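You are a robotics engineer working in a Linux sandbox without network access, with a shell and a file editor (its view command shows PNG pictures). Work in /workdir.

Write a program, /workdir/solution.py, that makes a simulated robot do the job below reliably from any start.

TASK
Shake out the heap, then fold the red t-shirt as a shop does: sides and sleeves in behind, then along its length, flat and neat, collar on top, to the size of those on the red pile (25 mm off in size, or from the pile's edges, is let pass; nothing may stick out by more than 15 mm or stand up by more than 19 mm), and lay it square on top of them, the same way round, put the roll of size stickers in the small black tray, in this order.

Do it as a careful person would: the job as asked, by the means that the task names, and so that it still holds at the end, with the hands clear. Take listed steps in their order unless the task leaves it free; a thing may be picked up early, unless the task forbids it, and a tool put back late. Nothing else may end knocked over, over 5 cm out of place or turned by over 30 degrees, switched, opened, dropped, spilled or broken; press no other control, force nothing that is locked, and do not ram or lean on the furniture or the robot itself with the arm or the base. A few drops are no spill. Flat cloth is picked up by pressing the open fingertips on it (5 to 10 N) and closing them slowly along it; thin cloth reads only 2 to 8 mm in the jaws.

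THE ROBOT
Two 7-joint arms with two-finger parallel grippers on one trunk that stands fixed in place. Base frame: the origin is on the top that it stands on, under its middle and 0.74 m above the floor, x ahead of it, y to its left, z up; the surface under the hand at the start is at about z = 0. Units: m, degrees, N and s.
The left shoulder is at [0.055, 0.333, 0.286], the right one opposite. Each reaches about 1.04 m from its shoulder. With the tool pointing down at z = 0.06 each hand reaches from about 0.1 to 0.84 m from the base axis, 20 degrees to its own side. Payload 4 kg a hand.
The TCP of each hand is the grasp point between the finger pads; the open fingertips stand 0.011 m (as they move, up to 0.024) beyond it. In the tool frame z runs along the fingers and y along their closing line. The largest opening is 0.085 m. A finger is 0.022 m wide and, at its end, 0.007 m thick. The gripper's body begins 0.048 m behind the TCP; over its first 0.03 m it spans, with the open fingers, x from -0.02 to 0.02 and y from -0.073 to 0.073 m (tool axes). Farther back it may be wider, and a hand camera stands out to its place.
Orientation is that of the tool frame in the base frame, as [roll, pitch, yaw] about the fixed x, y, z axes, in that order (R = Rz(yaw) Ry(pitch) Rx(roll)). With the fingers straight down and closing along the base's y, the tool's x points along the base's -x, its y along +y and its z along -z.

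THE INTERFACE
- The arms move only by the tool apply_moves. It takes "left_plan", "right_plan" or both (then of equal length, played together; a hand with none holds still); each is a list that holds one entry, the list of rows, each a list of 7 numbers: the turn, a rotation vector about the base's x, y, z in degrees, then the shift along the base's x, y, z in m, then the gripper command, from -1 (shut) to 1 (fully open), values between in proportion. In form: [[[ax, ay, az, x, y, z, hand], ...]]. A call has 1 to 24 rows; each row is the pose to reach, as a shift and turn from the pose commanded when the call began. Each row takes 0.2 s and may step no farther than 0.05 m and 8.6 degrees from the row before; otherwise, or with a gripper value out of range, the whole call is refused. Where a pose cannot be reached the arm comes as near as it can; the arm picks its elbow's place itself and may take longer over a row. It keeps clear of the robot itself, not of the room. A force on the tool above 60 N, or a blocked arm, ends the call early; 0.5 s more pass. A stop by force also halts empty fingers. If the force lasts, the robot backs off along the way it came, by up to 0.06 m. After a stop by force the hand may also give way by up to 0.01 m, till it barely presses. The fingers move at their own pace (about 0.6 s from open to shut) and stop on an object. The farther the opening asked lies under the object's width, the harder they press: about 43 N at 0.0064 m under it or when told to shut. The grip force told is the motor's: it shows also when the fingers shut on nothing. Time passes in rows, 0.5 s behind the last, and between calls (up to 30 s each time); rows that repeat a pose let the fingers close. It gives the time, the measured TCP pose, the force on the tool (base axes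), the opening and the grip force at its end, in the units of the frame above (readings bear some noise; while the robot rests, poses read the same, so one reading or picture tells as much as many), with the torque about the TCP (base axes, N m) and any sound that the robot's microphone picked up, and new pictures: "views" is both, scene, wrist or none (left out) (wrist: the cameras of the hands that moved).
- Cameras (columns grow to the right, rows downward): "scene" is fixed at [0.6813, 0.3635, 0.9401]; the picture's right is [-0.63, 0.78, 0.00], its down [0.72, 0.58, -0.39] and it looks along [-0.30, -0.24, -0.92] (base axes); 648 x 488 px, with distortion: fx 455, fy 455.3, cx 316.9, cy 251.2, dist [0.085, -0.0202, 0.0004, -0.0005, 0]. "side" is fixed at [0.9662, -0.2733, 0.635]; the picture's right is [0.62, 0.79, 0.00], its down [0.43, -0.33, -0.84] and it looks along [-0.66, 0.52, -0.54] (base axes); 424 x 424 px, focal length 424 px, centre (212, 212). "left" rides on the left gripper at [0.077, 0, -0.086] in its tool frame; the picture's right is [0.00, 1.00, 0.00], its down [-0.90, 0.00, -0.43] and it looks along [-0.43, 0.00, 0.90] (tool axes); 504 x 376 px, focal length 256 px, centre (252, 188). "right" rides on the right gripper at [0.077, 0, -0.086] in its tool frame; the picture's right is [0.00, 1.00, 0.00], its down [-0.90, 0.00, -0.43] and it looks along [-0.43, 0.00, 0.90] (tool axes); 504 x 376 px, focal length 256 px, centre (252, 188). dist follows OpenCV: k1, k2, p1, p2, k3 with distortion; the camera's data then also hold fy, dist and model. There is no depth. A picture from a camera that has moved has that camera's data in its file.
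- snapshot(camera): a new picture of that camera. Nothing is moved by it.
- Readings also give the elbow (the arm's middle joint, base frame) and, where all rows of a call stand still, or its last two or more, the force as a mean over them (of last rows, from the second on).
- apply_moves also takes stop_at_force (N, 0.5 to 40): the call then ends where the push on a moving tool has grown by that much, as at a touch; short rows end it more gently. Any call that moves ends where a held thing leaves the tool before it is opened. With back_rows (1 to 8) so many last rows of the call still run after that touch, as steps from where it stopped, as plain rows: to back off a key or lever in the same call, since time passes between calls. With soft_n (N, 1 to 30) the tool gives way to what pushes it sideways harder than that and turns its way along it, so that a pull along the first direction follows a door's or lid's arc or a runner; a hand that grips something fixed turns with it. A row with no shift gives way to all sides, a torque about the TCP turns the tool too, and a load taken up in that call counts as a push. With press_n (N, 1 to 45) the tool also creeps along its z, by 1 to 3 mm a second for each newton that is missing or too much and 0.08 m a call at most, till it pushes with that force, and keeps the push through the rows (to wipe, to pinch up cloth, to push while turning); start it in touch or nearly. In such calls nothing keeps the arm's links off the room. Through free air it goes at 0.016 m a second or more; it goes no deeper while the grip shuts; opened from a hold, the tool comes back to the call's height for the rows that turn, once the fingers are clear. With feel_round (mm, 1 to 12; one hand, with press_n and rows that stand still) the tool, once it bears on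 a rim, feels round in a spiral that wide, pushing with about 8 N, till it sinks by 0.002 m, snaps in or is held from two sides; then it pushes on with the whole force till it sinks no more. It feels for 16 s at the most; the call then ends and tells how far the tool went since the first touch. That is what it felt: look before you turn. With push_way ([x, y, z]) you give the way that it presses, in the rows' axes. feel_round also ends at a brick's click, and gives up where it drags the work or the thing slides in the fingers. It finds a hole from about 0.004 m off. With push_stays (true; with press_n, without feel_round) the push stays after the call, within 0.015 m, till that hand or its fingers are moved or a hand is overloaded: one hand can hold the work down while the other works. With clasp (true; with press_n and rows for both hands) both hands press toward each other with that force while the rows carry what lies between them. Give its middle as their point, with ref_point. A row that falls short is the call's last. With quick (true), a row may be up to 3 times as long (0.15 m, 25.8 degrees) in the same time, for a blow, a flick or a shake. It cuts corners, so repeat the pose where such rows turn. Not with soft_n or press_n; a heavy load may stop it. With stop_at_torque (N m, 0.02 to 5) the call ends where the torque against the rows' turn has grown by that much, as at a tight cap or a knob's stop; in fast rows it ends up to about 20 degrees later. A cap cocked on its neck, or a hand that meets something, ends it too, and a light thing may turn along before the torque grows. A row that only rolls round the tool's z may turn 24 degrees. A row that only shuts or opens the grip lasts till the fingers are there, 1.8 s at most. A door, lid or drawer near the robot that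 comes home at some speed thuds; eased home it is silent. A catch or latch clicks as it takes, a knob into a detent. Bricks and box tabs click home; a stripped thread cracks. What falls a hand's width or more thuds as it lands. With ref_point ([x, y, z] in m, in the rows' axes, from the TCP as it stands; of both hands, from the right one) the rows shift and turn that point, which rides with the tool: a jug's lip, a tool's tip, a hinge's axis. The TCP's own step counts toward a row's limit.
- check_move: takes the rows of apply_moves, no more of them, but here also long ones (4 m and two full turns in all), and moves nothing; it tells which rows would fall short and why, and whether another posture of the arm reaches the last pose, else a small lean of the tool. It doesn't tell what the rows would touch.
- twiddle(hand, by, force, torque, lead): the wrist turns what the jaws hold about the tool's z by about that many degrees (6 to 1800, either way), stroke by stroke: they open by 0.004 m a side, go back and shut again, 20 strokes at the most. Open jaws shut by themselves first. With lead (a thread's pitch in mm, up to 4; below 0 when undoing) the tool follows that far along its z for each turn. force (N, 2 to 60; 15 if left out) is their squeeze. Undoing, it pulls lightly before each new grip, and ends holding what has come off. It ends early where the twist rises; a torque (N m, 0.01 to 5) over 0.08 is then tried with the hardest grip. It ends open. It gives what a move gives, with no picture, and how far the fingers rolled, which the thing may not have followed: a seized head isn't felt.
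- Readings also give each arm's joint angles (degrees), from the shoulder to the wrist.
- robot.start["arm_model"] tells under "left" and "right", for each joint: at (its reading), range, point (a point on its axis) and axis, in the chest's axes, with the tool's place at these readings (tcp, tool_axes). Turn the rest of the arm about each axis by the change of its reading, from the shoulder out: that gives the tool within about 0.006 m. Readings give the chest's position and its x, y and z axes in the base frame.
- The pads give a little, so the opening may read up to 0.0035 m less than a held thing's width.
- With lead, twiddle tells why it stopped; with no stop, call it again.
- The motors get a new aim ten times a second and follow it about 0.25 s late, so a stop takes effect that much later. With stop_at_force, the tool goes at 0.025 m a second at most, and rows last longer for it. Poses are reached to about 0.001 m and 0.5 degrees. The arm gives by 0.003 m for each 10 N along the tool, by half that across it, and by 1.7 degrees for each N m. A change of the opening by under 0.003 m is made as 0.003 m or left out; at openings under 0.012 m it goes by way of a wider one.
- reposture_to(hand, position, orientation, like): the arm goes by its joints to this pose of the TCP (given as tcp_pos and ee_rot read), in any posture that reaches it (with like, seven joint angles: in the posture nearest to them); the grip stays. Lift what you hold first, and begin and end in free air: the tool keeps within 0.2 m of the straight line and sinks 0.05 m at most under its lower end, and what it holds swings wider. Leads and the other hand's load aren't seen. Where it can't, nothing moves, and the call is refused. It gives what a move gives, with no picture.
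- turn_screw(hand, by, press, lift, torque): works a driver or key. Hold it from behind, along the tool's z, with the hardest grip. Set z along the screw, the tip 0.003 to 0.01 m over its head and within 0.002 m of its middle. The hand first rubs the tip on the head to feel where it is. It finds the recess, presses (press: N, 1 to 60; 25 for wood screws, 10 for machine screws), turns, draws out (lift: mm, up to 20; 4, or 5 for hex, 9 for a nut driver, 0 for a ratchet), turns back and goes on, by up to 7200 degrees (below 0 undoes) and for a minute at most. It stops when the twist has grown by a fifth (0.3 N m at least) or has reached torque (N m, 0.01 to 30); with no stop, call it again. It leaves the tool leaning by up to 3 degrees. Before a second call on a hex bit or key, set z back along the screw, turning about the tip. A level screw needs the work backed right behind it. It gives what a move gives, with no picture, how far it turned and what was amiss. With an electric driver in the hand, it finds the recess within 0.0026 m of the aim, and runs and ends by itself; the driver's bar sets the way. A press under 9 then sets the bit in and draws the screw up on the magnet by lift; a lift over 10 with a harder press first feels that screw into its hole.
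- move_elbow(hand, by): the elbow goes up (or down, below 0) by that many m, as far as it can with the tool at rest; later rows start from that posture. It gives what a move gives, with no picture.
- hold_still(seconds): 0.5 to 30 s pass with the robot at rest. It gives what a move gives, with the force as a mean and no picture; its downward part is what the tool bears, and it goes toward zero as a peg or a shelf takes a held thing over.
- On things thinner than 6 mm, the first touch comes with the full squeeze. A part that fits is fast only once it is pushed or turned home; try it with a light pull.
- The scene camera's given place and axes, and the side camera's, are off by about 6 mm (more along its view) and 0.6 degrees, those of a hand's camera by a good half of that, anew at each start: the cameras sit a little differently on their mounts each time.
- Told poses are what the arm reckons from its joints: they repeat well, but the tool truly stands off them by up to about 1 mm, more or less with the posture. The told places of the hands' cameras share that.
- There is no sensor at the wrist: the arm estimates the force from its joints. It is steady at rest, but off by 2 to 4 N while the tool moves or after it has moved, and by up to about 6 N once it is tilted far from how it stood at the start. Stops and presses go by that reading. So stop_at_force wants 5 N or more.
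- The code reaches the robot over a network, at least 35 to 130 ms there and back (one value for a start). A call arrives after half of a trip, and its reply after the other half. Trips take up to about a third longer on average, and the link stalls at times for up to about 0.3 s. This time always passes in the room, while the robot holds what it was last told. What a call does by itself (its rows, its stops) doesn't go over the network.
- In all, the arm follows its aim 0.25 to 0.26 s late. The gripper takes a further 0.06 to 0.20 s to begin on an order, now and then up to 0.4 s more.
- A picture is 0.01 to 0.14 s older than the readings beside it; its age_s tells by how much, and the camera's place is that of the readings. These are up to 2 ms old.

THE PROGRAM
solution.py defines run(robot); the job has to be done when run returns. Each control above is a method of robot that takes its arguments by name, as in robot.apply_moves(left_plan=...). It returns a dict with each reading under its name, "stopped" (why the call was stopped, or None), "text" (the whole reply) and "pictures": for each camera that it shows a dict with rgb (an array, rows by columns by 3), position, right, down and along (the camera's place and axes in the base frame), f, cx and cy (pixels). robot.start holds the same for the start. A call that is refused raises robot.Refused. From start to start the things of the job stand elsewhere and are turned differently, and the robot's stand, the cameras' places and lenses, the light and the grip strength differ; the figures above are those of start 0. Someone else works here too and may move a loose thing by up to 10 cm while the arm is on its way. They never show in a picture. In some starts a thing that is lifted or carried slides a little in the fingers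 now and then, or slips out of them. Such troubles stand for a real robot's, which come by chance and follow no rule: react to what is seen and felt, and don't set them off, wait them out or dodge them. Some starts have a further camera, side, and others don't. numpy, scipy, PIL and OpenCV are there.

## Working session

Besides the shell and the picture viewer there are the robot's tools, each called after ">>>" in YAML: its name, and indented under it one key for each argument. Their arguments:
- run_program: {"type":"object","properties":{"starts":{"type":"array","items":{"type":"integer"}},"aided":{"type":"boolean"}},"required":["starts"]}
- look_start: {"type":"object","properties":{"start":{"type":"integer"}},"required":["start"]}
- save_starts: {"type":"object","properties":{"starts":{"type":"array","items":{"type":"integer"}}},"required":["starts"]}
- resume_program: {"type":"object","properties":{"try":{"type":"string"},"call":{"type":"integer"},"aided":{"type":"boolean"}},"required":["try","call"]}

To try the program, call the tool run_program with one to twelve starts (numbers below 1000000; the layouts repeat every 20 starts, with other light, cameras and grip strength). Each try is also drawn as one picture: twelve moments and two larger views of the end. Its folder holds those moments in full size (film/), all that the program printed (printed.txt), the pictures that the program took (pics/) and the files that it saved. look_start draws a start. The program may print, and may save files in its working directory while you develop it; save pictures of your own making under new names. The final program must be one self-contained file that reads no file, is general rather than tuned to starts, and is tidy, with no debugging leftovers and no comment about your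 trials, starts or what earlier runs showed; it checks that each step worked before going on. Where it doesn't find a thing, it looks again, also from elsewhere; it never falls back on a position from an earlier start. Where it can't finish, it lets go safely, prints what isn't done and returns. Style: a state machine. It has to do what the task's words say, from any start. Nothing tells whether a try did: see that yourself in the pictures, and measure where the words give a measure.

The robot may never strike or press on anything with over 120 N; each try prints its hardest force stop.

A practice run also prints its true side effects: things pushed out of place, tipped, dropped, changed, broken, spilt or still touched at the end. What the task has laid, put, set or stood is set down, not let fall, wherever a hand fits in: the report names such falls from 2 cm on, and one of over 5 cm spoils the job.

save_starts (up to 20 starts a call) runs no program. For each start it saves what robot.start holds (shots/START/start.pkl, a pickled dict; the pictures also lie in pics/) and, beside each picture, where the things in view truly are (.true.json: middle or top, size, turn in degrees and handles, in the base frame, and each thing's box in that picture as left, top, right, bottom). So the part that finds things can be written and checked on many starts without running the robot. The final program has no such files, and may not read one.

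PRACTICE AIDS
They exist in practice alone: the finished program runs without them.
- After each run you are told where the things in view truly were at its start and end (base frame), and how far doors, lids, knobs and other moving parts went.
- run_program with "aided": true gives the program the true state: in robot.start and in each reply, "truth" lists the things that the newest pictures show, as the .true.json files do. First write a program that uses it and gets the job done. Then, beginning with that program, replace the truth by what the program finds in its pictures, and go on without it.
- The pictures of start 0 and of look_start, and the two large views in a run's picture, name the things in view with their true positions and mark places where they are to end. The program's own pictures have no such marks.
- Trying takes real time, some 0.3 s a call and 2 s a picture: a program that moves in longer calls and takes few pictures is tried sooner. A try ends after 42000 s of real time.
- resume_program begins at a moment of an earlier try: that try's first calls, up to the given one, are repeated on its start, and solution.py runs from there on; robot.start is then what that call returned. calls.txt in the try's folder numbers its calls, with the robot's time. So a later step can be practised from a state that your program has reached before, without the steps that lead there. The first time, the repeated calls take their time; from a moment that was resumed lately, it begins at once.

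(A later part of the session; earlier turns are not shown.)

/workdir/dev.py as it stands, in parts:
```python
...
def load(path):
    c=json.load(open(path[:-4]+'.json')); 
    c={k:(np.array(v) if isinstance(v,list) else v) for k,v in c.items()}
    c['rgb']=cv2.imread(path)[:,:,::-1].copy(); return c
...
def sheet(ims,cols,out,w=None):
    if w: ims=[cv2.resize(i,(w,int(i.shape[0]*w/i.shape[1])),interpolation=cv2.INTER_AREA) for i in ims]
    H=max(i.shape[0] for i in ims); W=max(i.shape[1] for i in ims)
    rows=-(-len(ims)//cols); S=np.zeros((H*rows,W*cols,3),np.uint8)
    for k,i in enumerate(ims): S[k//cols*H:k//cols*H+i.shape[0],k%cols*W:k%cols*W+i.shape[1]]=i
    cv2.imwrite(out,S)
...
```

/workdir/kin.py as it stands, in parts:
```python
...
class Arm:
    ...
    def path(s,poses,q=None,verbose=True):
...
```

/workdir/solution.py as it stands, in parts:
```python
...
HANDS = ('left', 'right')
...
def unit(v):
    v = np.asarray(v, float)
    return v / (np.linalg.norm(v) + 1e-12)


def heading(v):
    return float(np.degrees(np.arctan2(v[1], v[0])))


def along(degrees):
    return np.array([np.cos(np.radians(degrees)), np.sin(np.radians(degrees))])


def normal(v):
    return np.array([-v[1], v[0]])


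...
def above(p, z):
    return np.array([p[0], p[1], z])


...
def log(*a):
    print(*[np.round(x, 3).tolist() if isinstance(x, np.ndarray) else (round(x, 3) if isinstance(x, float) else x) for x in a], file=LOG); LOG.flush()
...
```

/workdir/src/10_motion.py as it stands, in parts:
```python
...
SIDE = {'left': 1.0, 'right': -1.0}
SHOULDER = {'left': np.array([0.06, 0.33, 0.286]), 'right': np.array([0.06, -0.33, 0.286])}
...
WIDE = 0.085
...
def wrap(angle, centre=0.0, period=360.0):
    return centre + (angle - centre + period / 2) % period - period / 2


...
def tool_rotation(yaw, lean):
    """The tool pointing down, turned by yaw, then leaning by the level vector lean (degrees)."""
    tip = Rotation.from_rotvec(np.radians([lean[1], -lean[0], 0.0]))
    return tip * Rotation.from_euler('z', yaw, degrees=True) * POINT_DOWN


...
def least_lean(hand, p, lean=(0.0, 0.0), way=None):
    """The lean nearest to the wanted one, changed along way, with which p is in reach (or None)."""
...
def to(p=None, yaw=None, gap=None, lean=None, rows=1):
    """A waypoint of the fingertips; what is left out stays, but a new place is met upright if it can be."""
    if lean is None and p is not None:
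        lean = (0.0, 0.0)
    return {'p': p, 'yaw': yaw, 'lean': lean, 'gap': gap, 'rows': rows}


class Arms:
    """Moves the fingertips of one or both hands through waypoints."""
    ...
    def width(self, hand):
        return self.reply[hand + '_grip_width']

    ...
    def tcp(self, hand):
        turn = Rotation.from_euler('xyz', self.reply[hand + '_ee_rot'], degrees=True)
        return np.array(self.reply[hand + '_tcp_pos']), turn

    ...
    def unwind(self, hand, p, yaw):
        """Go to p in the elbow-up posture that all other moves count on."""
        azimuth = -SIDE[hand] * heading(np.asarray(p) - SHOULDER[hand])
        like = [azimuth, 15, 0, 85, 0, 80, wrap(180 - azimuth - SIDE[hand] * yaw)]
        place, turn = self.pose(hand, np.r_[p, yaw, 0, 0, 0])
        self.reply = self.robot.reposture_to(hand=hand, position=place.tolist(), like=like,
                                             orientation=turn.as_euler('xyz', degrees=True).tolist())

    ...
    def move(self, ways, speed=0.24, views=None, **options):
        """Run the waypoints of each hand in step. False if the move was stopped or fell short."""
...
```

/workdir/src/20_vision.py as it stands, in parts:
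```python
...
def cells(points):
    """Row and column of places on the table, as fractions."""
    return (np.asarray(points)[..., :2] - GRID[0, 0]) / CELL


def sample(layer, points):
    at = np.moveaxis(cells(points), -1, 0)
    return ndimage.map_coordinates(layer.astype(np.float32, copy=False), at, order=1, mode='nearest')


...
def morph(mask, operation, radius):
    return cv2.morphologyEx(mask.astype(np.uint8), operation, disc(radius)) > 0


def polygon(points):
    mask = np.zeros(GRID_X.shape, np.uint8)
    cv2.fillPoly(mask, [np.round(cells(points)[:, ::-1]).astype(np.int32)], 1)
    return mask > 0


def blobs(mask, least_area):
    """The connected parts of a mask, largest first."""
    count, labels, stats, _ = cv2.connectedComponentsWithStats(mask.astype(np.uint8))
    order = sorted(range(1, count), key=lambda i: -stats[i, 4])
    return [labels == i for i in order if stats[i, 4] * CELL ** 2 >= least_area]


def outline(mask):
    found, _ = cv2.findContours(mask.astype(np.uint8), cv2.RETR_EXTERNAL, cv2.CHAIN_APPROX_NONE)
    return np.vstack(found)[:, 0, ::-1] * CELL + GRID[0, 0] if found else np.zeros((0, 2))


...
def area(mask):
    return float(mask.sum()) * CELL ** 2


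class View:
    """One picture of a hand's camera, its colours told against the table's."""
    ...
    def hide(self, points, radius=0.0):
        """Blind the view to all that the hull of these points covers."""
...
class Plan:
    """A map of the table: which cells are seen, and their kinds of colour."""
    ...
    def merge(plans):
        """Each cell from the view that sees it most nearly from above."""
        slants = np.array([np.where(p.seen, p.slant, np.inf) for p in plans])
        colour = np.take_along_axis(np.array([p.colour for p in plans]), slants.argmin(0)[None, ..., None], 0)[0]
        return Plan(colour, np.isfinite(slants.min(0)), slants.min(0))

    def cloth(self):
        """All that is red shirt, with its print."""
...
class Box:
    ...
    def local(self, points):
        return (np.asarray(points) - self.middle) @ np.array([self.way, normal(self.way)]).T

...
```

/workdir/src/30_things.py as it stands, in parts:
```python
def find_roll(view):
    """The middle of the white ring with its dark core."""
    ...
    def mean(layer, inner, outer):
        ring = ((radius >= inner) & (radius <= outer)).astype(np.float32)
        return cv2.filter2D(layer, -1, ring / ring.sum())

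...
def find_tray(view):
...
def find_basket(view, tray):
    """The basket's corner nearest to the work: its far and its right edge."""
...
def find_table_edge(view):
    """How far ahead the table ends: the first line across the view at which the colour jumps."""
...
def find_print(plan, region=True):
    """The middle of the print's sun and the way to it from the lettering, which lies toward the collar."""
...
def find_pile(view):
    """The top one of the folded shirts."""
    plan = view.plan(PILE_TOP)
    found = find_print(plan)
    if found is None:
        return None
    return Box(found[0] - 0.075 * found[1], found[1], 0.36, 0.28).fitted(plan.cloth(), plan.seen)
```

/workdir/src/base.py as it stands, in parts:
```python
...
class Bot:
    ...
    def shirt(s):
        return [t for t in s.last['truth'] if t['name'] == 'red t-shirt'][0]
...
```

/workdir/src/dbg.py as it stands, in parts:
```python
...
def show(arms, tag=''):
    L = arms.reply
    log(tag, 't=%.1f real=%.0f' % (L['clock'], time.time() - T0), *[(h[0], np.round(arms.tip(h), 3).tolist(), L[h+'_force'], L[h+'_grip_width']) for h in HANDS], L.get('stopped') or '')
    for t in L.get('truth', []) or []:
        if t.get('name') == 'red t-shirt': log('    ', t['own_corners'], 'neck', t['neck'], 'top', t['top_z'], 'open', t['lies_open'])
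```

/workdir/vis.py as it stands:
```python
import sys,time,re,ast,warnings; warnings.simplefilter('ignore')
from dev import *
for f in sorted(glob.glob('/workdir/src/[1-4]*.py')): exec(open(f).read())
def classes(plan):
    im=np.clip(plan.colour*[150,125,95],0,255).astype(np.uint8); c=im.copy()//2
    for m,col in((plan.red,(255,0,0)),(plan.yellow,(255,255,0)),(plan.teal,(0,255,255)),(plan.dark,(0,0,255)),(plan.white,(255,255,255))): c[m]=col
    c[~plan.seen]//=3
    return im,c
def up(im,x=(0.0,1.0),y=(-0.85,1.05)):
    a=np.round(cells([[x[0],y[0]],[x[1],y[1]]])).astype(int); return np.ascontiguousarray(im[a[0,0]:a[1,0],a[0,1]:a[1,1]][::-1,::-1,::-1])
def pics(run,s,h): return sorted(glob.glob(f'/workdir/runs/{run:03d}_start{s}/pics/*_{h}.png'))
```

View /workdir/tmp/a.png

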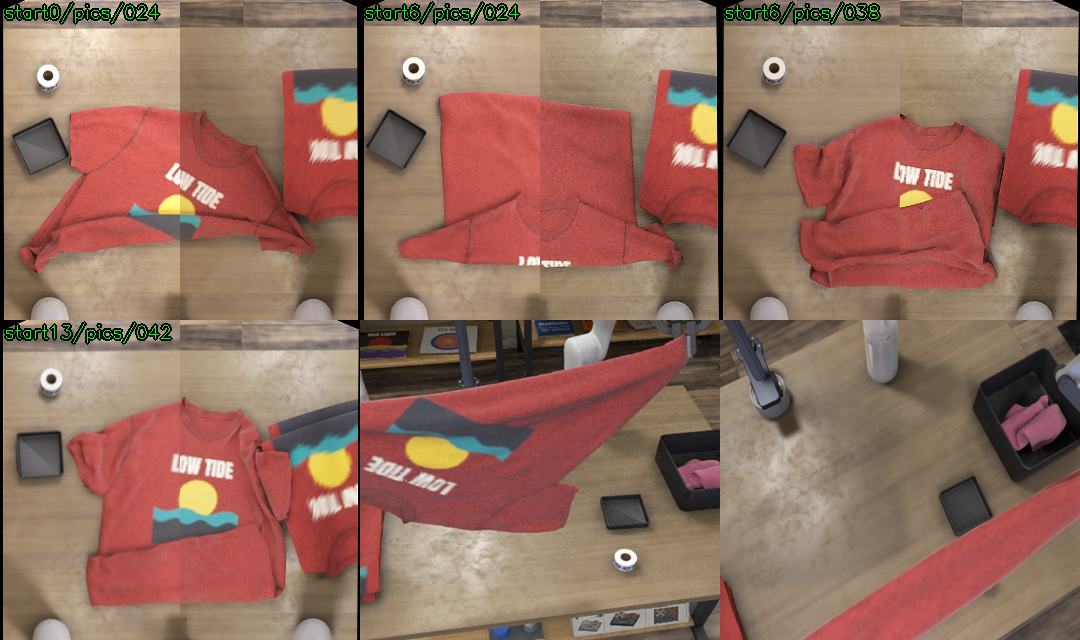

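```bash
cd /workdir
cat > src/40_cloth.py <<'EOF'


# The flat shirt, as (down from the collar's peaks, across from the middle).
NECK = [(0.024, 0.0), (0.018, 0.04), (0.0, 0.075)]
SEAM, CUFF_TOP, CUFF_LOW, ARMPIT, HEM = (0.074, 0.2015), (0.195, 0.355), (0.304, 0.284), (0.296, 0.239), (0.70, 0.235)
LETTERS_DOWN, SUN_DOWN = 0.172, 0.252


def trace(corners, side=1, step=0.01):
    """Evenly spaced points along a line through corners, on one side of the shirt."""
    corners = np.array(corners) * [1, side]
    way = np.r_[0, np.cumsum(np.linalg.norm(np.diff(corners, axis=0), axis=1))]
    at = np.arange(0, way[-1], step)
    return np.c_[np.interp(at, way, corners[:, 0]), np.interp(at, way, corners[:, 1])]


def frame_through(marks, places):
    """The shirt's frame that puts two of its points on two places, as well as can be."""
    marks, places = np.array(marks), np.array(places)[:, :2]
    way = along(heading(places[1] - places[0]) - heading(marks[1] - marks[0]))
    return Box(places.mean(0) - marks.mean(0) @ np.array([way, normal(way)]), way, 0, 0)


class Cloth:
    """The loose shirt as some views show it within a region of the table."""

    def __init__(self, views, region, z=0.003):
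        plans = [view.plan(z) for view in views]
        for plan in plans:
            plan.seen &= region
        self.plan = Plan.merge(plans)
        self.seen = self.plan.seen
        parts = blobs(self.plan.cloth(), 0.003)
        self.mask = parts[0] if parts else np.zeros_like(self.seen)
        for plan in plans:
            self.mask &= ~plan.seen | morph(plan.cloth(), cv2.MORPH_DILATE, 0.005)
        self.sure = morph(self.seen, cv2.MORPH_ERODE, 0.0075)
        rim = outline(self.mask)
        self.rim = rim[sample(self.sure, rim) > 0.5]
        marks = np.ones(self.mask.shape, np.uint8)
        marks[tuple(np.round(cells(self.rim)).astype(int).T)] = 0
        self.to_rim = cv2.distanceTransform(marks, cv2.DIST_L2, 5) * CELL

    def fit(self, shape, guess, shift, turn):
        """Lay an outline on the cloth's rim, near a guess. Gives the frame and the mean miss."""
        costs = np.where(self.sure, np.minimum(self.to_rim, 0.025), 0.01).astype(np.float32)
        pivot = shape.mean(0)
        centre, angle = guess.at(*pivot), heading(guess.way)
        for count in (10, 3, 3):
            steps = np.linspace(-1, 1, 2 * count + 1)
            shifts = np.stack(np.meshgrid(steps, steps), -1).reshape(-1, 2) * shift + centre
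            angles = angle + turn * np.linspace(-1, 1, min(2 * count + 1, 13))
            misses = np.array([sample(costs, shifts[:, None] + (shape - pivot) @ np.array([along(a), along(a + 90)])).mean(1)
                               for a in angles])
            i, j = np.unravel_index(misses.argmin(), misses.shape)
            centre, angle, shift, turn = shifts[j], angles[i], 1.2 * shift / count, turn / 4
        frame = Box(centre - pivot @ np.array([along(angle), along(angle + 90)]), along(angle), 0, 0)
        return frame, float(misses.min())

    def tip(self, way, near=None, reach=1.0):
        """The point of the rim farthest along way (within reach of near); None if there is no rim."""
        rim = self.rim if near is None else self.rim[np.linalg.norm(self.rim - near, axis=1) < reach]
        if len(rim) == 0:
            return None
        lead = rim @ unit(way)
        best = rim[lead.argmax()]
        return rim[(lead > lead.max() - 0.003) & (np.linalg.norm(rim - best, axis=1) < 0.02)].mean(0)

    def inward(self, point, radius=0.04):
        """The way from a point of the rim into the cloth."""
        close = self.mask & (np.linalg.norm(GRID - point, axis=-1) < radius)
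        return unit(GRID[close].mean(0) - point) if close.any() else np.zeros(2)

    def lobes(self):
        """The bits that stand out from a heap, those that stand out most first."""
        middle = GRID[self.mask].mean(0)
        reach = np.linalg.norm(self.rim - middle, axis=1)
        tips = []
        for i in np.argsort(-reach):
            if all(np.linalg.norm(self.rim[i] - tip) > 0.07 for tip in tips):
                tips.append(self.rim[i])
        return tips

    def shows_letters(self, frame):
        patch = polygon([frame.at(LETTERS_DOWN + a, b) for a, b in ((-0.04, -0.1), (-0.04, 0.1), (0.04, 0.1), (0.04, -0.1))])
        return area(self.plan.white & self.mask & patch) > 0.0005
EOF
cat > tmp/t7.py <<'EOF'
import sys; sys.path.insert(0,'/workdir')
from vis import *
ims=[]
def dot(im,p,c,r=2): cv2.circle(im,tuple(np.round(cells(p)[::-1]).astype(int).tolist()),r,c,-1)
for s in (16,0):
    V=[View(load(f'/workdir/runs/004_start{s}/pics/024_{h}.png'),0.085) for h in HANDS]
    t=time.time(); C=Cloth(V,(GRID_Y>-0.225)&(GRID_Y<0.28)&(GRID_X<0.78)&(GRID_X>0.12))
    g=frame_through([CUFF_TOP,(HEM[0],-HEM[1])],[(0.23,-0.37),(0.22,0.38)])
    shape=np.vstack([trace(NECK+[SEAM],1),trace(NECK+[SEAM,CUFF_TOP,CUFF_LOW],-1)])
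    f,m=C.fit(shape,g,0.12,24); print(s,m,f.middle,heading(f.way),g.middle,heading(g.way),C.shows_letters(f))
    shape2=np.vstack([trace(NECK+[SEAM],1)[:12],trace(NECK+[SEAM],-1)])
    f2,m=C.fit(shape2,f,0.02,10); print(m,f2.middle,heading(f2.way),time.time()-t)
    im=classes(C.plan)[0]
    for p in C.rim: dot(im,p,(0,255,0),0)
    for p in shape: dot(im,f.at(*p),(0,0,255),1)
    dot(im,f2.at(0.055,-0.138),(255,255,0),3); ims.append(cv2.resize(up(im,(0.1,0.85),(-0.45,0.45)),None,fx=1.4,fy=1.4))
for s in (0,1,4,5,6,11):
    V=[View(load(pics(5,s,h)[-1]),0.085) for h in HANDS]; pile=find_pile(View(load(pics(5,s,'right')[2]),0.085))
    for v in V: v.hide([above(p,z) for p in pile.corners(0.012) for z in (0,PILE_TOP)])
    C=Cloth(V,(GRID_Y<pile.middle[1]+0.75)&(GRID_X<0.7)&(GRID_X>0.12),0.008); im=classes(C.plan)[0]
    for p in C.rim: dot(im,p,(0,255,0),0)
    L=C.lobes(); m=GRID[C.mask].mean(0); print(s,np.round(L[0],3),[round(float(np.linalg.norm(l-m)),3) for l in L[:3]],[l for l in open(f'/workdir/runs/005_start{s}/log.txt')][1][5:110])
    dot(im,L[0],(255,255,0),2); ims.append(cv2.resize(up(im,(m[0]-.2,m[0]+.2),(m[1]-.2,m[1]+.2)),None,fx=1.3,fy=1.3))
A=np.hstack(ims[:2]); sheet(ims[2:],6,'/workdir/tmp/b.png'); B=cv2.imread('/workdir/tmp/b.png'); sheet([A,B],1,'/workdir/tmp/a.png')
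EOF
python tmp/t7.py
```

```text
16 0.0050906771793961525 [ 0.55151277 -0.22849458] 129.70261482863472 [ 0.60722443 -0.23533464] 140.20261482863472 True
0.004953114315867424 [ 0.5559437  -0.22925716] 131.78594816196804 0.2764003276824951
0 0.004631820134818554 [ 0.52618255 -0.12841829] 144.70261482863472 [ 0.60722443 -0.23533464] 140.20261482863472 True
0.0020994332153350115 [ 0.52705062 -0.1274168 ] 146.16094816196804 0.2453296184539795
0 [ 0.425 -0.14 ] [0.144, 0.128, 0.128] [[0.399, -0.018, 0.009], [0.502, 0.017, 0.001], [0.408, -0.112, 0.008], [0.419, 0.059, 0.001]] neck [0.6,
1 [0.578 0.195] [0.139, 0.128, 0.118] [[0.601, 0.078, 0.009], [0.498, 0.043, 0.001], [0.592, 0.172, 0.008], [0.581, 0.001, 0.001]] neck [0.4, 0
4 [ 0.48 -0.01] [0.149, 0.138, 0.13] [[0.501, -0.122, 0.009], [0.398, -0.157, 0.001], [0.492, -0.028, 0.008], [0.481, -0.199, 0.001]] neck [0.
5 [0.63  0.235] [0.134, 0.133, 0.128] [[0.399, 0.182, 0.009], [0.502, 0.217, 0.001], [0.408, 0.088, 0.008], [0.419, 0.259, 0.001]] neck [0.6, 0
6 [0.578 0.093] [0.146, 0.129, 0.124] [[0.601, -0.022, 0.009], [0.498, -0.057, 0.001], [0.592, 0.072, 0.008], [0.581, -0.099, 0.001]] neck [0.4
11 [0.53  0.045] [0.146, 0.132, 0.129] [[0.551, -0.072, 0.009], [0.448, -0.107, 0.001], [0.542, 0.022, 0.008], [0.531, -0.149, 0.001]] neck [0.3
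```

View /workdir/tmp/a.png

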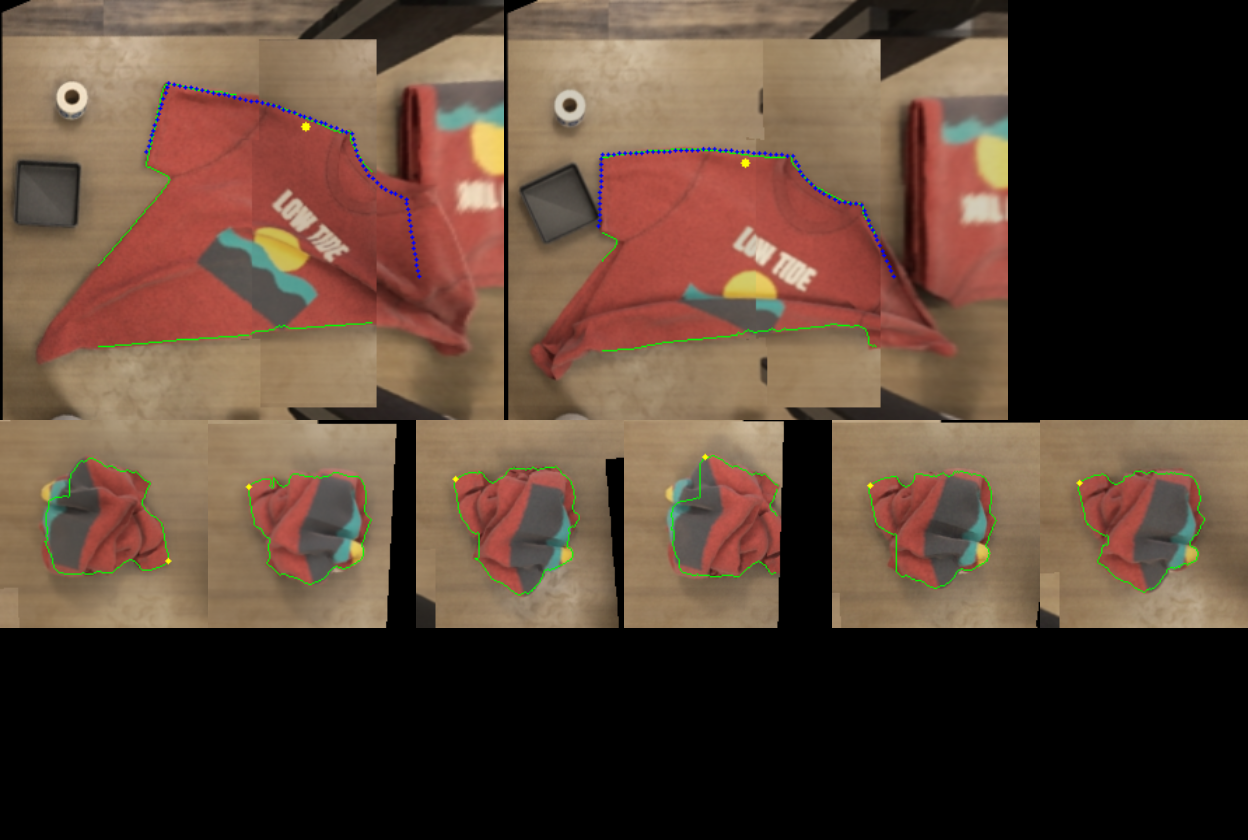

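```bash
cd /workdir; cat > src/50_job.py <<'EOF'


# ---------------------------------------------------------------- the job

FAST = 0.5
PAD = 0.011          # half a finger's width


class Trouble(Exception):
    """A step did not work; carries the state to go on with."""

    def __init__(self, what, state):
        super().__init__(what)
        self.state = state


def peer(spot, height, yaw):
    """The waypoint that puts a hand's camera over a spot, the fingers out of its way."""
    side = -along(yaw)
    return to(above(np.asarray(spot)[:2] - 0.052 * side, height - 0.124), yaw, WIDE, 12 * side)


def stance(hand, p, closing, usual=None):
    """Yaw and lean with both fingertips level at p, closing as nearly along this heading as the reach allows."""
    usual = 160 * SIDE[hand] if usual is None else usual
    options = []
    for twist in range(-90, 91, 5):
        yaw = wrap(closing - 90, usual, 180) + twist
        lean = least_lean(hand, p, way=along(yaw))
        if lean is not None and 45 <= yaw * SIDE[hand] <= 285:
            options.append((abs(twist) + 0.7 * np.linalg.norm(lean) + 3 * max(0, np.linalg.norm(lean) - 28), yaw, lean))
    if not options:
        raise Trouble('a place is out of reach', 'gather')
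    return min(options, key=lambda option: option[0])[1:]


class Job:
    """The state machine: each state is a method that gives the name of the next."""

    def __init__(self, robot):
        self.robot, self.arms = robot, Arms(robot)
        self.pile = self.basket = self.table_edge = self.tray_home = None
        self.move = self.arms.move

    # ---- looking

    def views(self, hands, hide_pile=True):
        """The newest pictures of these hands, blind to the other arm and to the pile."""
        views = []
        for hand in hands:
            view = View(self.arms.reply['pictures'][hand], self.arms.width(hand))
            other = HANDS[hand == 'left']
            p, turn = self.arms.tcp(other)
            wrist = p + turn.apply([0, 0, -0.31])
            view.hide(p + turn.apply([[0, 0, 0], [0, 0.04, -0.07], [0, -0.04, -0.07], [0.07, 0, -0.1]]), 0.045)
            view.hide([p + turn.apply([0, 0, -0.1]), wrist], 0.06)
            view.hide(np.linspace(wrist, self.arms.reply[other + '_elbow'], 5), 0.06)
            if hide_pile and self.pile is not None:
                view.hide([above(c, z) for c in self.pile.corners(0.012) for z in (0, PILE_TOP)])
            views.append(view)
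        return views

    def look(self, hide_pile=True, **ways):
        """Move hands to where they see well, and take their pictures."""
        ways = {h: (w if isinstance(w, list) else [w]) + [to()] for h, w in ways.items()}
        self.move(ways, FAST, views='wrist')
        if any(h not in (self.arms.reply.get('pictures') or {}) for h in ways):
            self.move({h: to() for h in ways}, views='wrist')
        return self.views(list(ways), hide_pile)

    def bench(self):
        """The part of the table where the shirt may lie."""
        return (GRID_X > 0.125) & (GRID_X < self.table_edge - 0.004) & (GRID_Y < self.basket[1] - 0.02)

    def pile_side(self):
        return self.pile.corners()[:, 1].max()

    # ---- handling cloth

    def holds(self, hand):
        return 0.0012 < self.arms.width(hand) < 0.03

    def pinch(self, grips, gap, z=0.003, force=7):
        """Press the open fingertips on the cloth and shut them along it. grips: hand -> (place, yaw, lean)."""
        short = 0.013 * (gap / WIDE) ** 2
        self.move({h: to(above(p, z + 0.06), yaw, gap, lean) for h, (p, yaw, lean) in grips.items()}, FAST)
        tips = {h: above(p, z + 0.004) + short * tool_rotation(yaw, lean).apply([0, 0, 1]) for h, (p, yaw, lean) in grips.items()}
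        self.move({h: to(tips[h], lean=grips[h][2]) for h in grips}, 0.15)
        self.move({h: [to(rows=3), to(gap=0.0, rows=5), to()] for h in grips}, press_n=force)
        show(self.arms, 'pinched')

    def check_hold(self, hands, state):
        if not all(self.holds(h) for h in hands):
            raise Trouble('the cloth is not in the fingers', state)

    def let_go(self, hands, gap=0.025, away=(0.0, 0.0), rise=0.07):
        """Open the fingers a little and lift them off."""
        ways = {}
        for h in hands:
            state = self.arms.state(h)
            ways[h] = [to(gap=gap), to(rows=2), to(state[:3] + above(away, 0.02), lean=state[4:6], rows=2),
                       to(state[:3] + above(away, rise), lean=state[4:6])]
        self.move(ways)

    # ---- the table and the things on it

    def survey(self):
        for hand in ('right', 'left'):
            self.arms.unwind(hand, [0.42, 0.3 * SIDE[hand], 0.40], 180 * SIDE[hand])
        return 'find_things'

    def find_things(self):
        for x, y in ((0.5, 0.32), (0.42, 0.24), (0.58, 0.44)):
            left, right = self.look(left=peer([x, y], 0.62, 180), right=peer([x, y - 0.64], 0.62, -180), hide_pile=False)
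            tray, pile = find_tray(left), find_print(right.plan(PILE_TOP))
            if tray is None or pile is None:
                continue
            left, right = self.look(left=peer(tray.middle + [0.02, 0.08], 0.56, 270),
                                    right=peer(pile[0] - 0.075 * pile[1], 0.585, -270), hide_pile=False)
            tray, self.pile, self.table_edge = find_tray(left), find_pile(right), find_table_edge(left)
            self.basket = None if tray is None else find_basket(left, tray)
            if all(thing is not None for thing in (tray, self.pile, self.basket, self.table_edge)):
                log('found', tray.middle, self.pile.middle, heading(self.pile.way), self.pile.length, self.pile.width, self.basket, self.table_edge)
                return 'clear_roll'
        raise Trouble('the pile, the tray or the basket is not found', 'give_up')

    def seek(self, finder, near):
        """Find a small thing with the left camera: from over where it was, then from round about."""
        for shift, height in (((0, 0), 0.33), ((-0.05, -0.08), 0.5), ((0, 0.12), 0.5), ((-0.1, -0.3), 0.55)):
            view, = self.look(left=peer(np.asarray(near) + shift - [0.03, 0], height, 180))
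            found = finder(view)
            if found is not None:
                return found
        return None
EOF
cat > src/55_small.py <<'EOF'

    def approach(self, finder, near, state):
        """Find a small thing and look at it from close by until two looks agree."""
        last = None
        for _ in range(4):
            found = self.seek(finder, near)
            if found is None:
                break
            last, near = near, getattr(found, 'middle', found)
            if np.linalg.norm(near - last) < 0.04:
                return found
        raise Trouble('the roll or the tray is not found', state)

    def carry_roll(self, near, goal, floor, height, state):
        """Take the roll by its sides and set it down at goal, on a floor of this height."""
        roll = self.approach(find_roll, near, state)
        far = max((roll, goal), key=lambda p: np.linalg.norm(p - SHOULDER['left'][:2]))
        yaw, lean = stance('left', above(far, 0.003), heading(far - SHOULDER['left'][:2]) + 90, 180)
        slant = 0.012 * np.radians(lean)

        def at(p, z, **more):
            return to(above(p + slant, z), lean=lean, **more)

        view, = self.look(left=at(roll, 0.08, yaw=yaw, gap=WIDE))
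        again = find_roll(view)
        if again is None or np.linalg.norm(again - roll) > 0.015:
            raise Trouble('the roll has moved', state)
        self.move({'left': [at(again, 0.003), to(gap=ROLL_SIZE - 0.004, rows=4), to(rows=2)]}, 0.15)
        show(self.arms, 'roll')
        held = self.arms.width('left') > ROLL_SIZE - 0.0035 or self.arms.reply['left_gripper_force'] > 5
        log('roll grip', self.arms.reply['left_gripper_force'])
        if held:
            held = self.move({'left': [at(again, height), at(goal, height), at(goal, floor + 0.012)]}, 0.2)
            self.move({'left': at(self.arms.tip('left')[:2] - slant, floor + 0.0025, rows=2)}, 0.1)
        self.let_go(['left'], gap=ROLL_SIZE + 0.014, rise=0.08)
        if not held:
            raise Trouble('the roll was not carried', state)

    def carry_tray(self, near, goal, turn, state):
        """Take the tray by its right wall and set it down at goal, passing in front of the basket."""
        tray = self.approach(find_tray, near, state)
        self.tray_home = self.tray_home or tray
        wall = along(wrap(heading(tray.way), -75, 90))
        turn = 0.0 if turn is None else wrap(turn - heading(tray.way), 0, 90)
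        reach = TRAY_SIZE / 2 - 0.002
        begin, end = tray.middle + reach * wall, goal + reach * along(heading(wall) + turn)
        yaw = heading(wall) + 270
        lean = max((least_lean('left', above(p, 0.01), way=normal(wall)) for p in (begin, end)),
                   key=lambda v: 0 if v is None else np.linalg.norm(v))
        lean = np.zeros(2) if lean is None else lean
        view, = self.look(left=to(above(begin, 0.11), yaw, 0.034, lean))
        again = find_tray(view)
        if again is not None and np.linalg.norm(again.middle - tray.middle) > 0.012:
            raise Trouble('the tray has moved', state)
        log('tray again', again and again.middle - tray.middle)
        self.move({'left': [to(above(begin, 0.011), lean=lean), to(gap=0.0, rows=3), to(rows=2)]}, 0.15)
        show(self.arms, 'tray')
        held = self.holds('left')
        if held:
            corner = np.array([max(begin[0], end[0]), min(begin[1], end[1])])
            held = self.move({'left': [to(above(begin, 0.018), lean=lean), to(above(corner, 0.018), lean=lean),
                                       to(above(end, 0.018), yaw + turn, lean=lean), to(above(end, 0.011), lean=lean, rows=2)]}, 0.2)
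        self.let_go(['left'])
        if not held:
            raise Trouble('the tray was not carried', state)

    def roll_berth(self):
        return np.array([self.table_edge - 0.055, self.basket[1] + 0.05])

    def tray_berth(self):
        return np.array([self.table_edge - 0.18, self.basket[1] + 0.095])

    def clear_roll(self):
        self.carry_roll([self.table_edge - 0.12, self.basket[1] - 0.17], self.roll_berth(), 0.0, 0.012, 'clear_roll')
        return 'clear_tray'

    def clear_tray(self):
        self.carry_tray(self.basket - [0.0, 0.15], self.tray_berth(), None, 'clear_tray')
        return 'gather'

    def return_tray(self):
        self.carry_tray(self.tray_berth(), self.tray_home.middle, heading(self.tray_home.way), 'return_tray')
        return 'stow_roll'

    def stow_roll(self):
        tray = self.approach(find_tray, self.tray_home.middle, 'stow_roll')
        self.carry_roll(self.roll_berth(), tray.middle, 0.004, TRAY_TOP + 0.014, 'stow_roll')
        return 'done'
EOF
```

```text
(no output)
```

```bash
cd /workdir; cat > src/60_shake.py <<'EOF'

    # ---- from the heap to a spread shirt

    def middle_y(self):
        return (self.pile_side() + self.basket[1]) / 2

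    def overview(self, centre, spread=0.26, skew=0.0, z=0.40):
        """Both cameras look in toward a place from either side of it."""
        return self.look(**{h: to([centre[0] + SIDE[h] * skew, centre[1] + SIDE[h] * spread, z], 270 * SIDE[h], WIDE) for h in HANDS})

    def stand_aside(self):
        return to([0.36, self.basket[1] + 0.05, 0.38], 230, WIDE)

    def take_tip(self, hand, tip, outward, gap, usual=None):
        """Look at a corner of the cloth from close by, then pinch it."""
        yaw, lean = stance(hand, above(tip, 0.005), heading(outward) + 90, usual)
        view, = self.look(**{hand: to(above(tip, 0.13), yaw, WIDE, lean)})
        cloth = Cloth([view], self.bench(), 0.006)
        again = cloth.tip(outward, tip, 0.06)
        if again is None or np.linalg.norm(again - tip) > 0.045:
            raise Trouble('the cloth has moved', 'gather')
        log('tip', tip, again, cloth.inward(again), yaw, lean)
        self.pinch({hand: (again + 0.018 * cloth.inward(again), yaw, lean)}, gap, z=0.008)

    def gather(self):
        """Take the bit that stands out most from the heap."""
        cloth = Cloth(self.overview([self.table_edge - 0.3, self.middle_y() - 0.1]), self.bench(), 0.02)
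        if area(cloth.mask) < 0.01:
            raise Trouble('the shirt is not found', 'gather')
        middle = GRID[cloth.mask].mean(0)
        views = self.overview(middle, 0.19, 0.12, 0.35) + self.overview(middle, 0.19, -0.12, 0.35)
        cloth = Cloth(views, self.bench(), 0.008)
        tip, middle = cloth.lobes()[0], GRID[cloth.mask].mean(0)
        log('lobes', [round(float(np.linalg.norm(t - middle)), 3) for t in cloth.lobes()[:3]])
        self.move({'left': self.stand_aside(), 'right': to(above(tip, 0.3), -180)}, FAST)
        self.take_tip('right', tip, unit(tip - middle), 0.05)
        return 'shake'

    def shake(self):
        """Let the shirt hang from that bit, shake it, and draw it off so that its lowest corner trails."""
        top = np.array([0.47, min(self.middle_y() + 0.08, 0.3), 0.88])
        self.move({'right': [to(above(self.arms.tip('right'), 0.25)), to(top, -140)]}, 0.4)
        self.check_hold(['right'], 'gather')
        self.move({'right': [to(top - [0, 0, 0.08]), to(top)] * 3 + [to(rows=2)]}, 0.7)
        show(self.arms, 'shaken')
        end = np.array([0.40, top[1] - 0.60, 0.33])
        self.move({'right': [to(top - [0, 0.02, 0.14]), to(end, -100)]}, 0.3)
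        self.check_hold(['right'], 'gather')
        outward = unit((top - end)[:2])
        view, = self.look(left=peer(top[:2] - 0.02 * outward, 0.5, 180))
        show(self.arms, 'trailing')
        tip = Cloth([view], self.bench(), 0.006).tip(outward)
        if tip is None:
            raise Trouble('no corner trails on the table', 'gather')
        self.take_tip('left', tip, outward, 0.05, 110)
        return 'spread'

    def hold_out(self, x, z, right_y, span, slope=0.0):
        """Waypoints for both hands, holding an edge of the shirt across the table."""
        return {'left': to([x, right_y + span, z + slope], 110), 'right': to([x, right_y, z], -110)}

    def carry(self, stations, speed, **options):
        return self.move({h: [station[h] for station in stations] for h in HANDS}, speed, **options)

    def spread(self):
        """Stretch the shirt between the two corners, shake it out and draw it onto the table."""
        x, y, span = self.table_edge - 0.02, self.pile_side() - 0.12, 0.745
        self.carry([self.hold_out(0.5, 0.35, y + 0.08, span - 0.16), self.hold_out(x - 0.1, 0.6, y + 0.04, span - 0.08)], 0.4)
        self.check_hold(HANDS, 'gather')
        self.carry([self.hold_out(x - 0.1, 0.6, y, span)], 0.1, stop_at_force=7)
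        show(self.arms, 'stretched')
        y, span = self.arms.tip('right')[1], self.arms.tip('left')[1] - self.arms.tip('right')[1]
        flap = [self.hold_out(x - 0.06, 0.52, y, span), self.hold_out(x - 0.1, 0.62, y, span)]
        self.carry(flap * 2 + [self.hold_out(x + 0.05, 0.56, y, span)], 0.6)
        self.check_hold(HANDS, 'gather')
        near = max(0.24, self.table_edge - 0.52)
        self.carry([self.hold_out(x + 0.05, 0.42, y, span), self.hold_out(near, 0.15, y, span),
                    {'left': to([near, y + span, 0.04]), 'right': to([near, y + 0.01, 0.06])}], 0.3)
        show(self.arms, 'laid')
        self.check_hold(HANDS, 'gather')
        self.guess = frame_through([CUFF_TOP, (HEM[0], -HEM[1])], [self.arms.tip(h) for h in ('right', 'left')])
        self.let_go(['right'], gap=0.04)
        return 'take_shoulder'

    def take_shoulder(self):
        """Find the collar, and pinch the shoulder where the first side is to be folded."""
        view, = self.look(right=[to(above(self.arms.tip('right'), 0.3), -150), peer(self.guess.at(0.15, -0.12), 0.5, -180)])
        show(self.arms, 'diagonal')
        cloth = Cloth([view], self.bench())
        shape = np.vstack([trace(NECK + [SEAM], 1), trace(NECK + [SEAM, CUFF_TOP, CUFF_LOW], -1)])
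        frame, miss = cloth.fit(shape, self.guess, 0.13, 24)
        log('diagonal fit', frame.middle, heading(frame.way), miss, cloth.shows_letters(frame))
        if miss > 0.009 or not cloth.shows_letters(frame):
            raise Trouble('the shirt does not lie with its front up', 'gather')
        collar = np.vstack([trace(NECK + [SEAM], 1)[:11], trace(NECK + [SEAM], -1)])
        frame, _ = cloth.fit(collar, frame, 0.02, 10)
        place = frame.at(0.058, -self.half_width())
        yaw, lean = stance('right', above(place, 0.003), heading(frame.way) + 90, -150)
        view, = self.look(right=to(above(place, 0.16), yaw, WIDE, lean))
        frame, miss = Cloth([view], self.bench()).fit(collar, frame, 0.02, 6)
        log('shoulder', place, frame.at(0.058, -self.half_width()), miss, yaw, lean)
        if miss > 0.009:
            raise Trouble('the shirt has moved', 'take_shoulder')
        self.pinch({'right': (frame.at(0.058, -self.half_width()), yaw, lean)}, 0.035)
        self.shoulder_yaw = yaw - heading(frame.way) + 90
        return 'fold_near'

    def half_width(self):
        return self.pile.width / 2 + 0.002
EOF
cat > src/70_fold.py <<'EOF'

    # ---- folding

    def fold_near(self):
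        """Lift by shoulder and hem, so that the sleeve drops behind, and draw the shirt onto its front."""
        near, half = max(0.25, self.table_edge - 0.51), self.half_width()
        side = self.pile.corners()[np.argsort(-self.pile.corners()[:, 1])[:2]]
        side = side[np.argsort(side[:, 0])]
        collar = np.interp([near + 0.06, near + 0.22], side[:, 0], side[:, 1]).max() + 0.015
        y, span, slope = collar + 0.058, 0.625, 0.085

        def station(x, z, slack=0.0):
            return {'left': to([x, y + span - slack / 2, z + slope], 90), 'right': to([x, y + slack / 2, z], self.shoulder_yaw)}

        right, left = self.arms.tip('right'), self.arms.tip('left')
        inward = 0.02 * unit(above(left - right, 0))
        self.carry([{'left': to(above(left - inward, 0.22)), 'right': to(above(right + inward, 0.2))},
                    station(self.table_edge - 0.15, 0.58, 0.03), station(self.table_edge - 0.1, 0.6)], 0.35)
        show(self.arms, 'tent')
        self.check_hold(HANDS, 'gather')
        far = self.table_edge + 0.04
        self.carry([station(far - 0.1, 0.53), station(far - 0.14, 0.6), station(far, 0.57)], 0.5, views='both')
        self.carry([station(far, 0.40), station(far - 0.25, 0.2), station(near - 0.01, 0.05)], 0.24)
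        self.carry([{'left': to([near, y + span, slope]), 'right': to([near, y, 0.008])}], 0.15)
        show(self.arms, 'on its front')
        self.check_hold(HANDS, 'gather')
        self.let_go(['right'])
        guess = Box([near + half, collar], [0, 1], 0, 0)
        view, = self.look(right=[to([near + 0.1, y, 0.25]), peer([near + 0.27, collar + 0.3], 0.56, -180)])
        show(self.arms, 'near seen')
        frame, miss = Cloth([view], self.bench()).fit(self.far_outline(), guess, 0.08, 12)
        log('near fit', frame.middle, heading(frame.way), miss, 'guess', guess.middle)
        if miss > 0.012:
            raise Trouble('the shirt does not lie flat', 'gather')
        fold = frame.local([near, y])[1]
        down = frame.local(self.arms.tip('left')[:2])[0]
        goal = frame.at(down, 2 * fold - (HEM[1] - 0.015))
        log('fold at', fold, 'hem grip', down, goal)
        self.move({'left': [to(above((goal + self.arms.tip('left')[:2]) / 2, 0.06)), to(above(goal, 0.012))]}, 0.15)
        self.let_go(['left'])
        self.frame = frame
        return 'fold_far'

    @staticmethod
    def far_outline():
        return np.vstack([trace(NECK, 1), trace(NECK + [SEAM, CUFF_TOP, CUFF_LOW, ARMPIT, HEM, (HEM[0], 0.0)], -1)])

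    def see_shirt(self, across=-0.08):
        """Look at the whole length of the shirt."""
        ways = {h: [to(above(self.arms.tip(h), max(0.2, self.arms.tip(h)[2]))),
                    to(above(self.frame.at(0.35 + 0.24 * SIDE[h], across), 0.42), 270 * SIDE[h], WIDE)] for h in HANDS}
        return Cloth(self.look(**ways), self.bench())

    def fold_far(self):
        """Fold the far side and its sleeve over onto the back."""
        cloth = self.see_shirt()
        show(self.arms, 'near folded')
        frame, miss = cloth.fit(self.far_outline(), self.frame, 0.06, 10)
        edge = Box(frame.at(0.37, 0), frame.way, 0.66, 2 * self.half_width()).edge(cloth.mask, cloth.seen, 1, 1, 0.09)
        log('far fit', frame.middle, heading(frame.way), miss, 'near edge', edge[::3, 1])
        if miss > 0.012 or len(edge) < 10:
            raise Trouble('the shirt does not lie flat', 'gather')
        self.frame = frame
        fold = np.percentile(edge[:, 1], 70) - 2 * self.half_width()
        corner = cloth.tip(frame.way - normal(frame.way), frame.at(HEM[0], -HEM[1]), 0.07)
        cuff = cloth.tip(-normal(frame.way) - 0.3 * frame.way, frame.at(CUFF_TOP[0], -CUFF_TOP[1]), 0.16)
        if corner is None or cuff is None:
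            raise Trouble('the far corners are not seen', 'gather')
        places = {'left': corner - 0.016 * frame.way + 0.02 * normal(frame.way),
                  'right': cuff + 0.012 * frame.way + 0.022 * normal(frame.way)}
        grips = {'left': (places['left'], *stance('left', above(places['left'], 0.003), heading(frame.way) + 90, 90)),
                 'right': (places['right'], *stance('right', above(places['right'], 0.003), heading(frame.way)))}
        log('far grips', grips, 'fold', fold)
        self.move({h: to(above(p, 0.2), yaw, 0.03, lean) for h, (p, yaw, lean) in grips.items()}, FAST)
        self.pinch(grips, 0.03)
        ways = {}
        for hand, (place, yaw, lean) in grips.items():
            down, across = frame.local(place)
            flap = fold - across - PAD
            ways[hand] = [to(above(frame.at(down, fold + along_ * flap - PAD * (1 - u)), 0.012 + up * flap))
                          for along_, up, u in ((-0.7, 0.35, 0.2), (0.0, 0.7, 0.5), (0.65, 0.45, 0.8), (1.0, 0.0, 0.0))]
        self.move(ways, 0.2, views='both')
        show(self.arms, 'far over')
        held = [self.holds(h) for h in HANDS]
        self.let_go(HANDS)
        if not all(held):
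            raise Trouble('the far side slipped from the fingers', 'fold_far')
        return 'fold_length'
EOF
```

```text
(no output)
```

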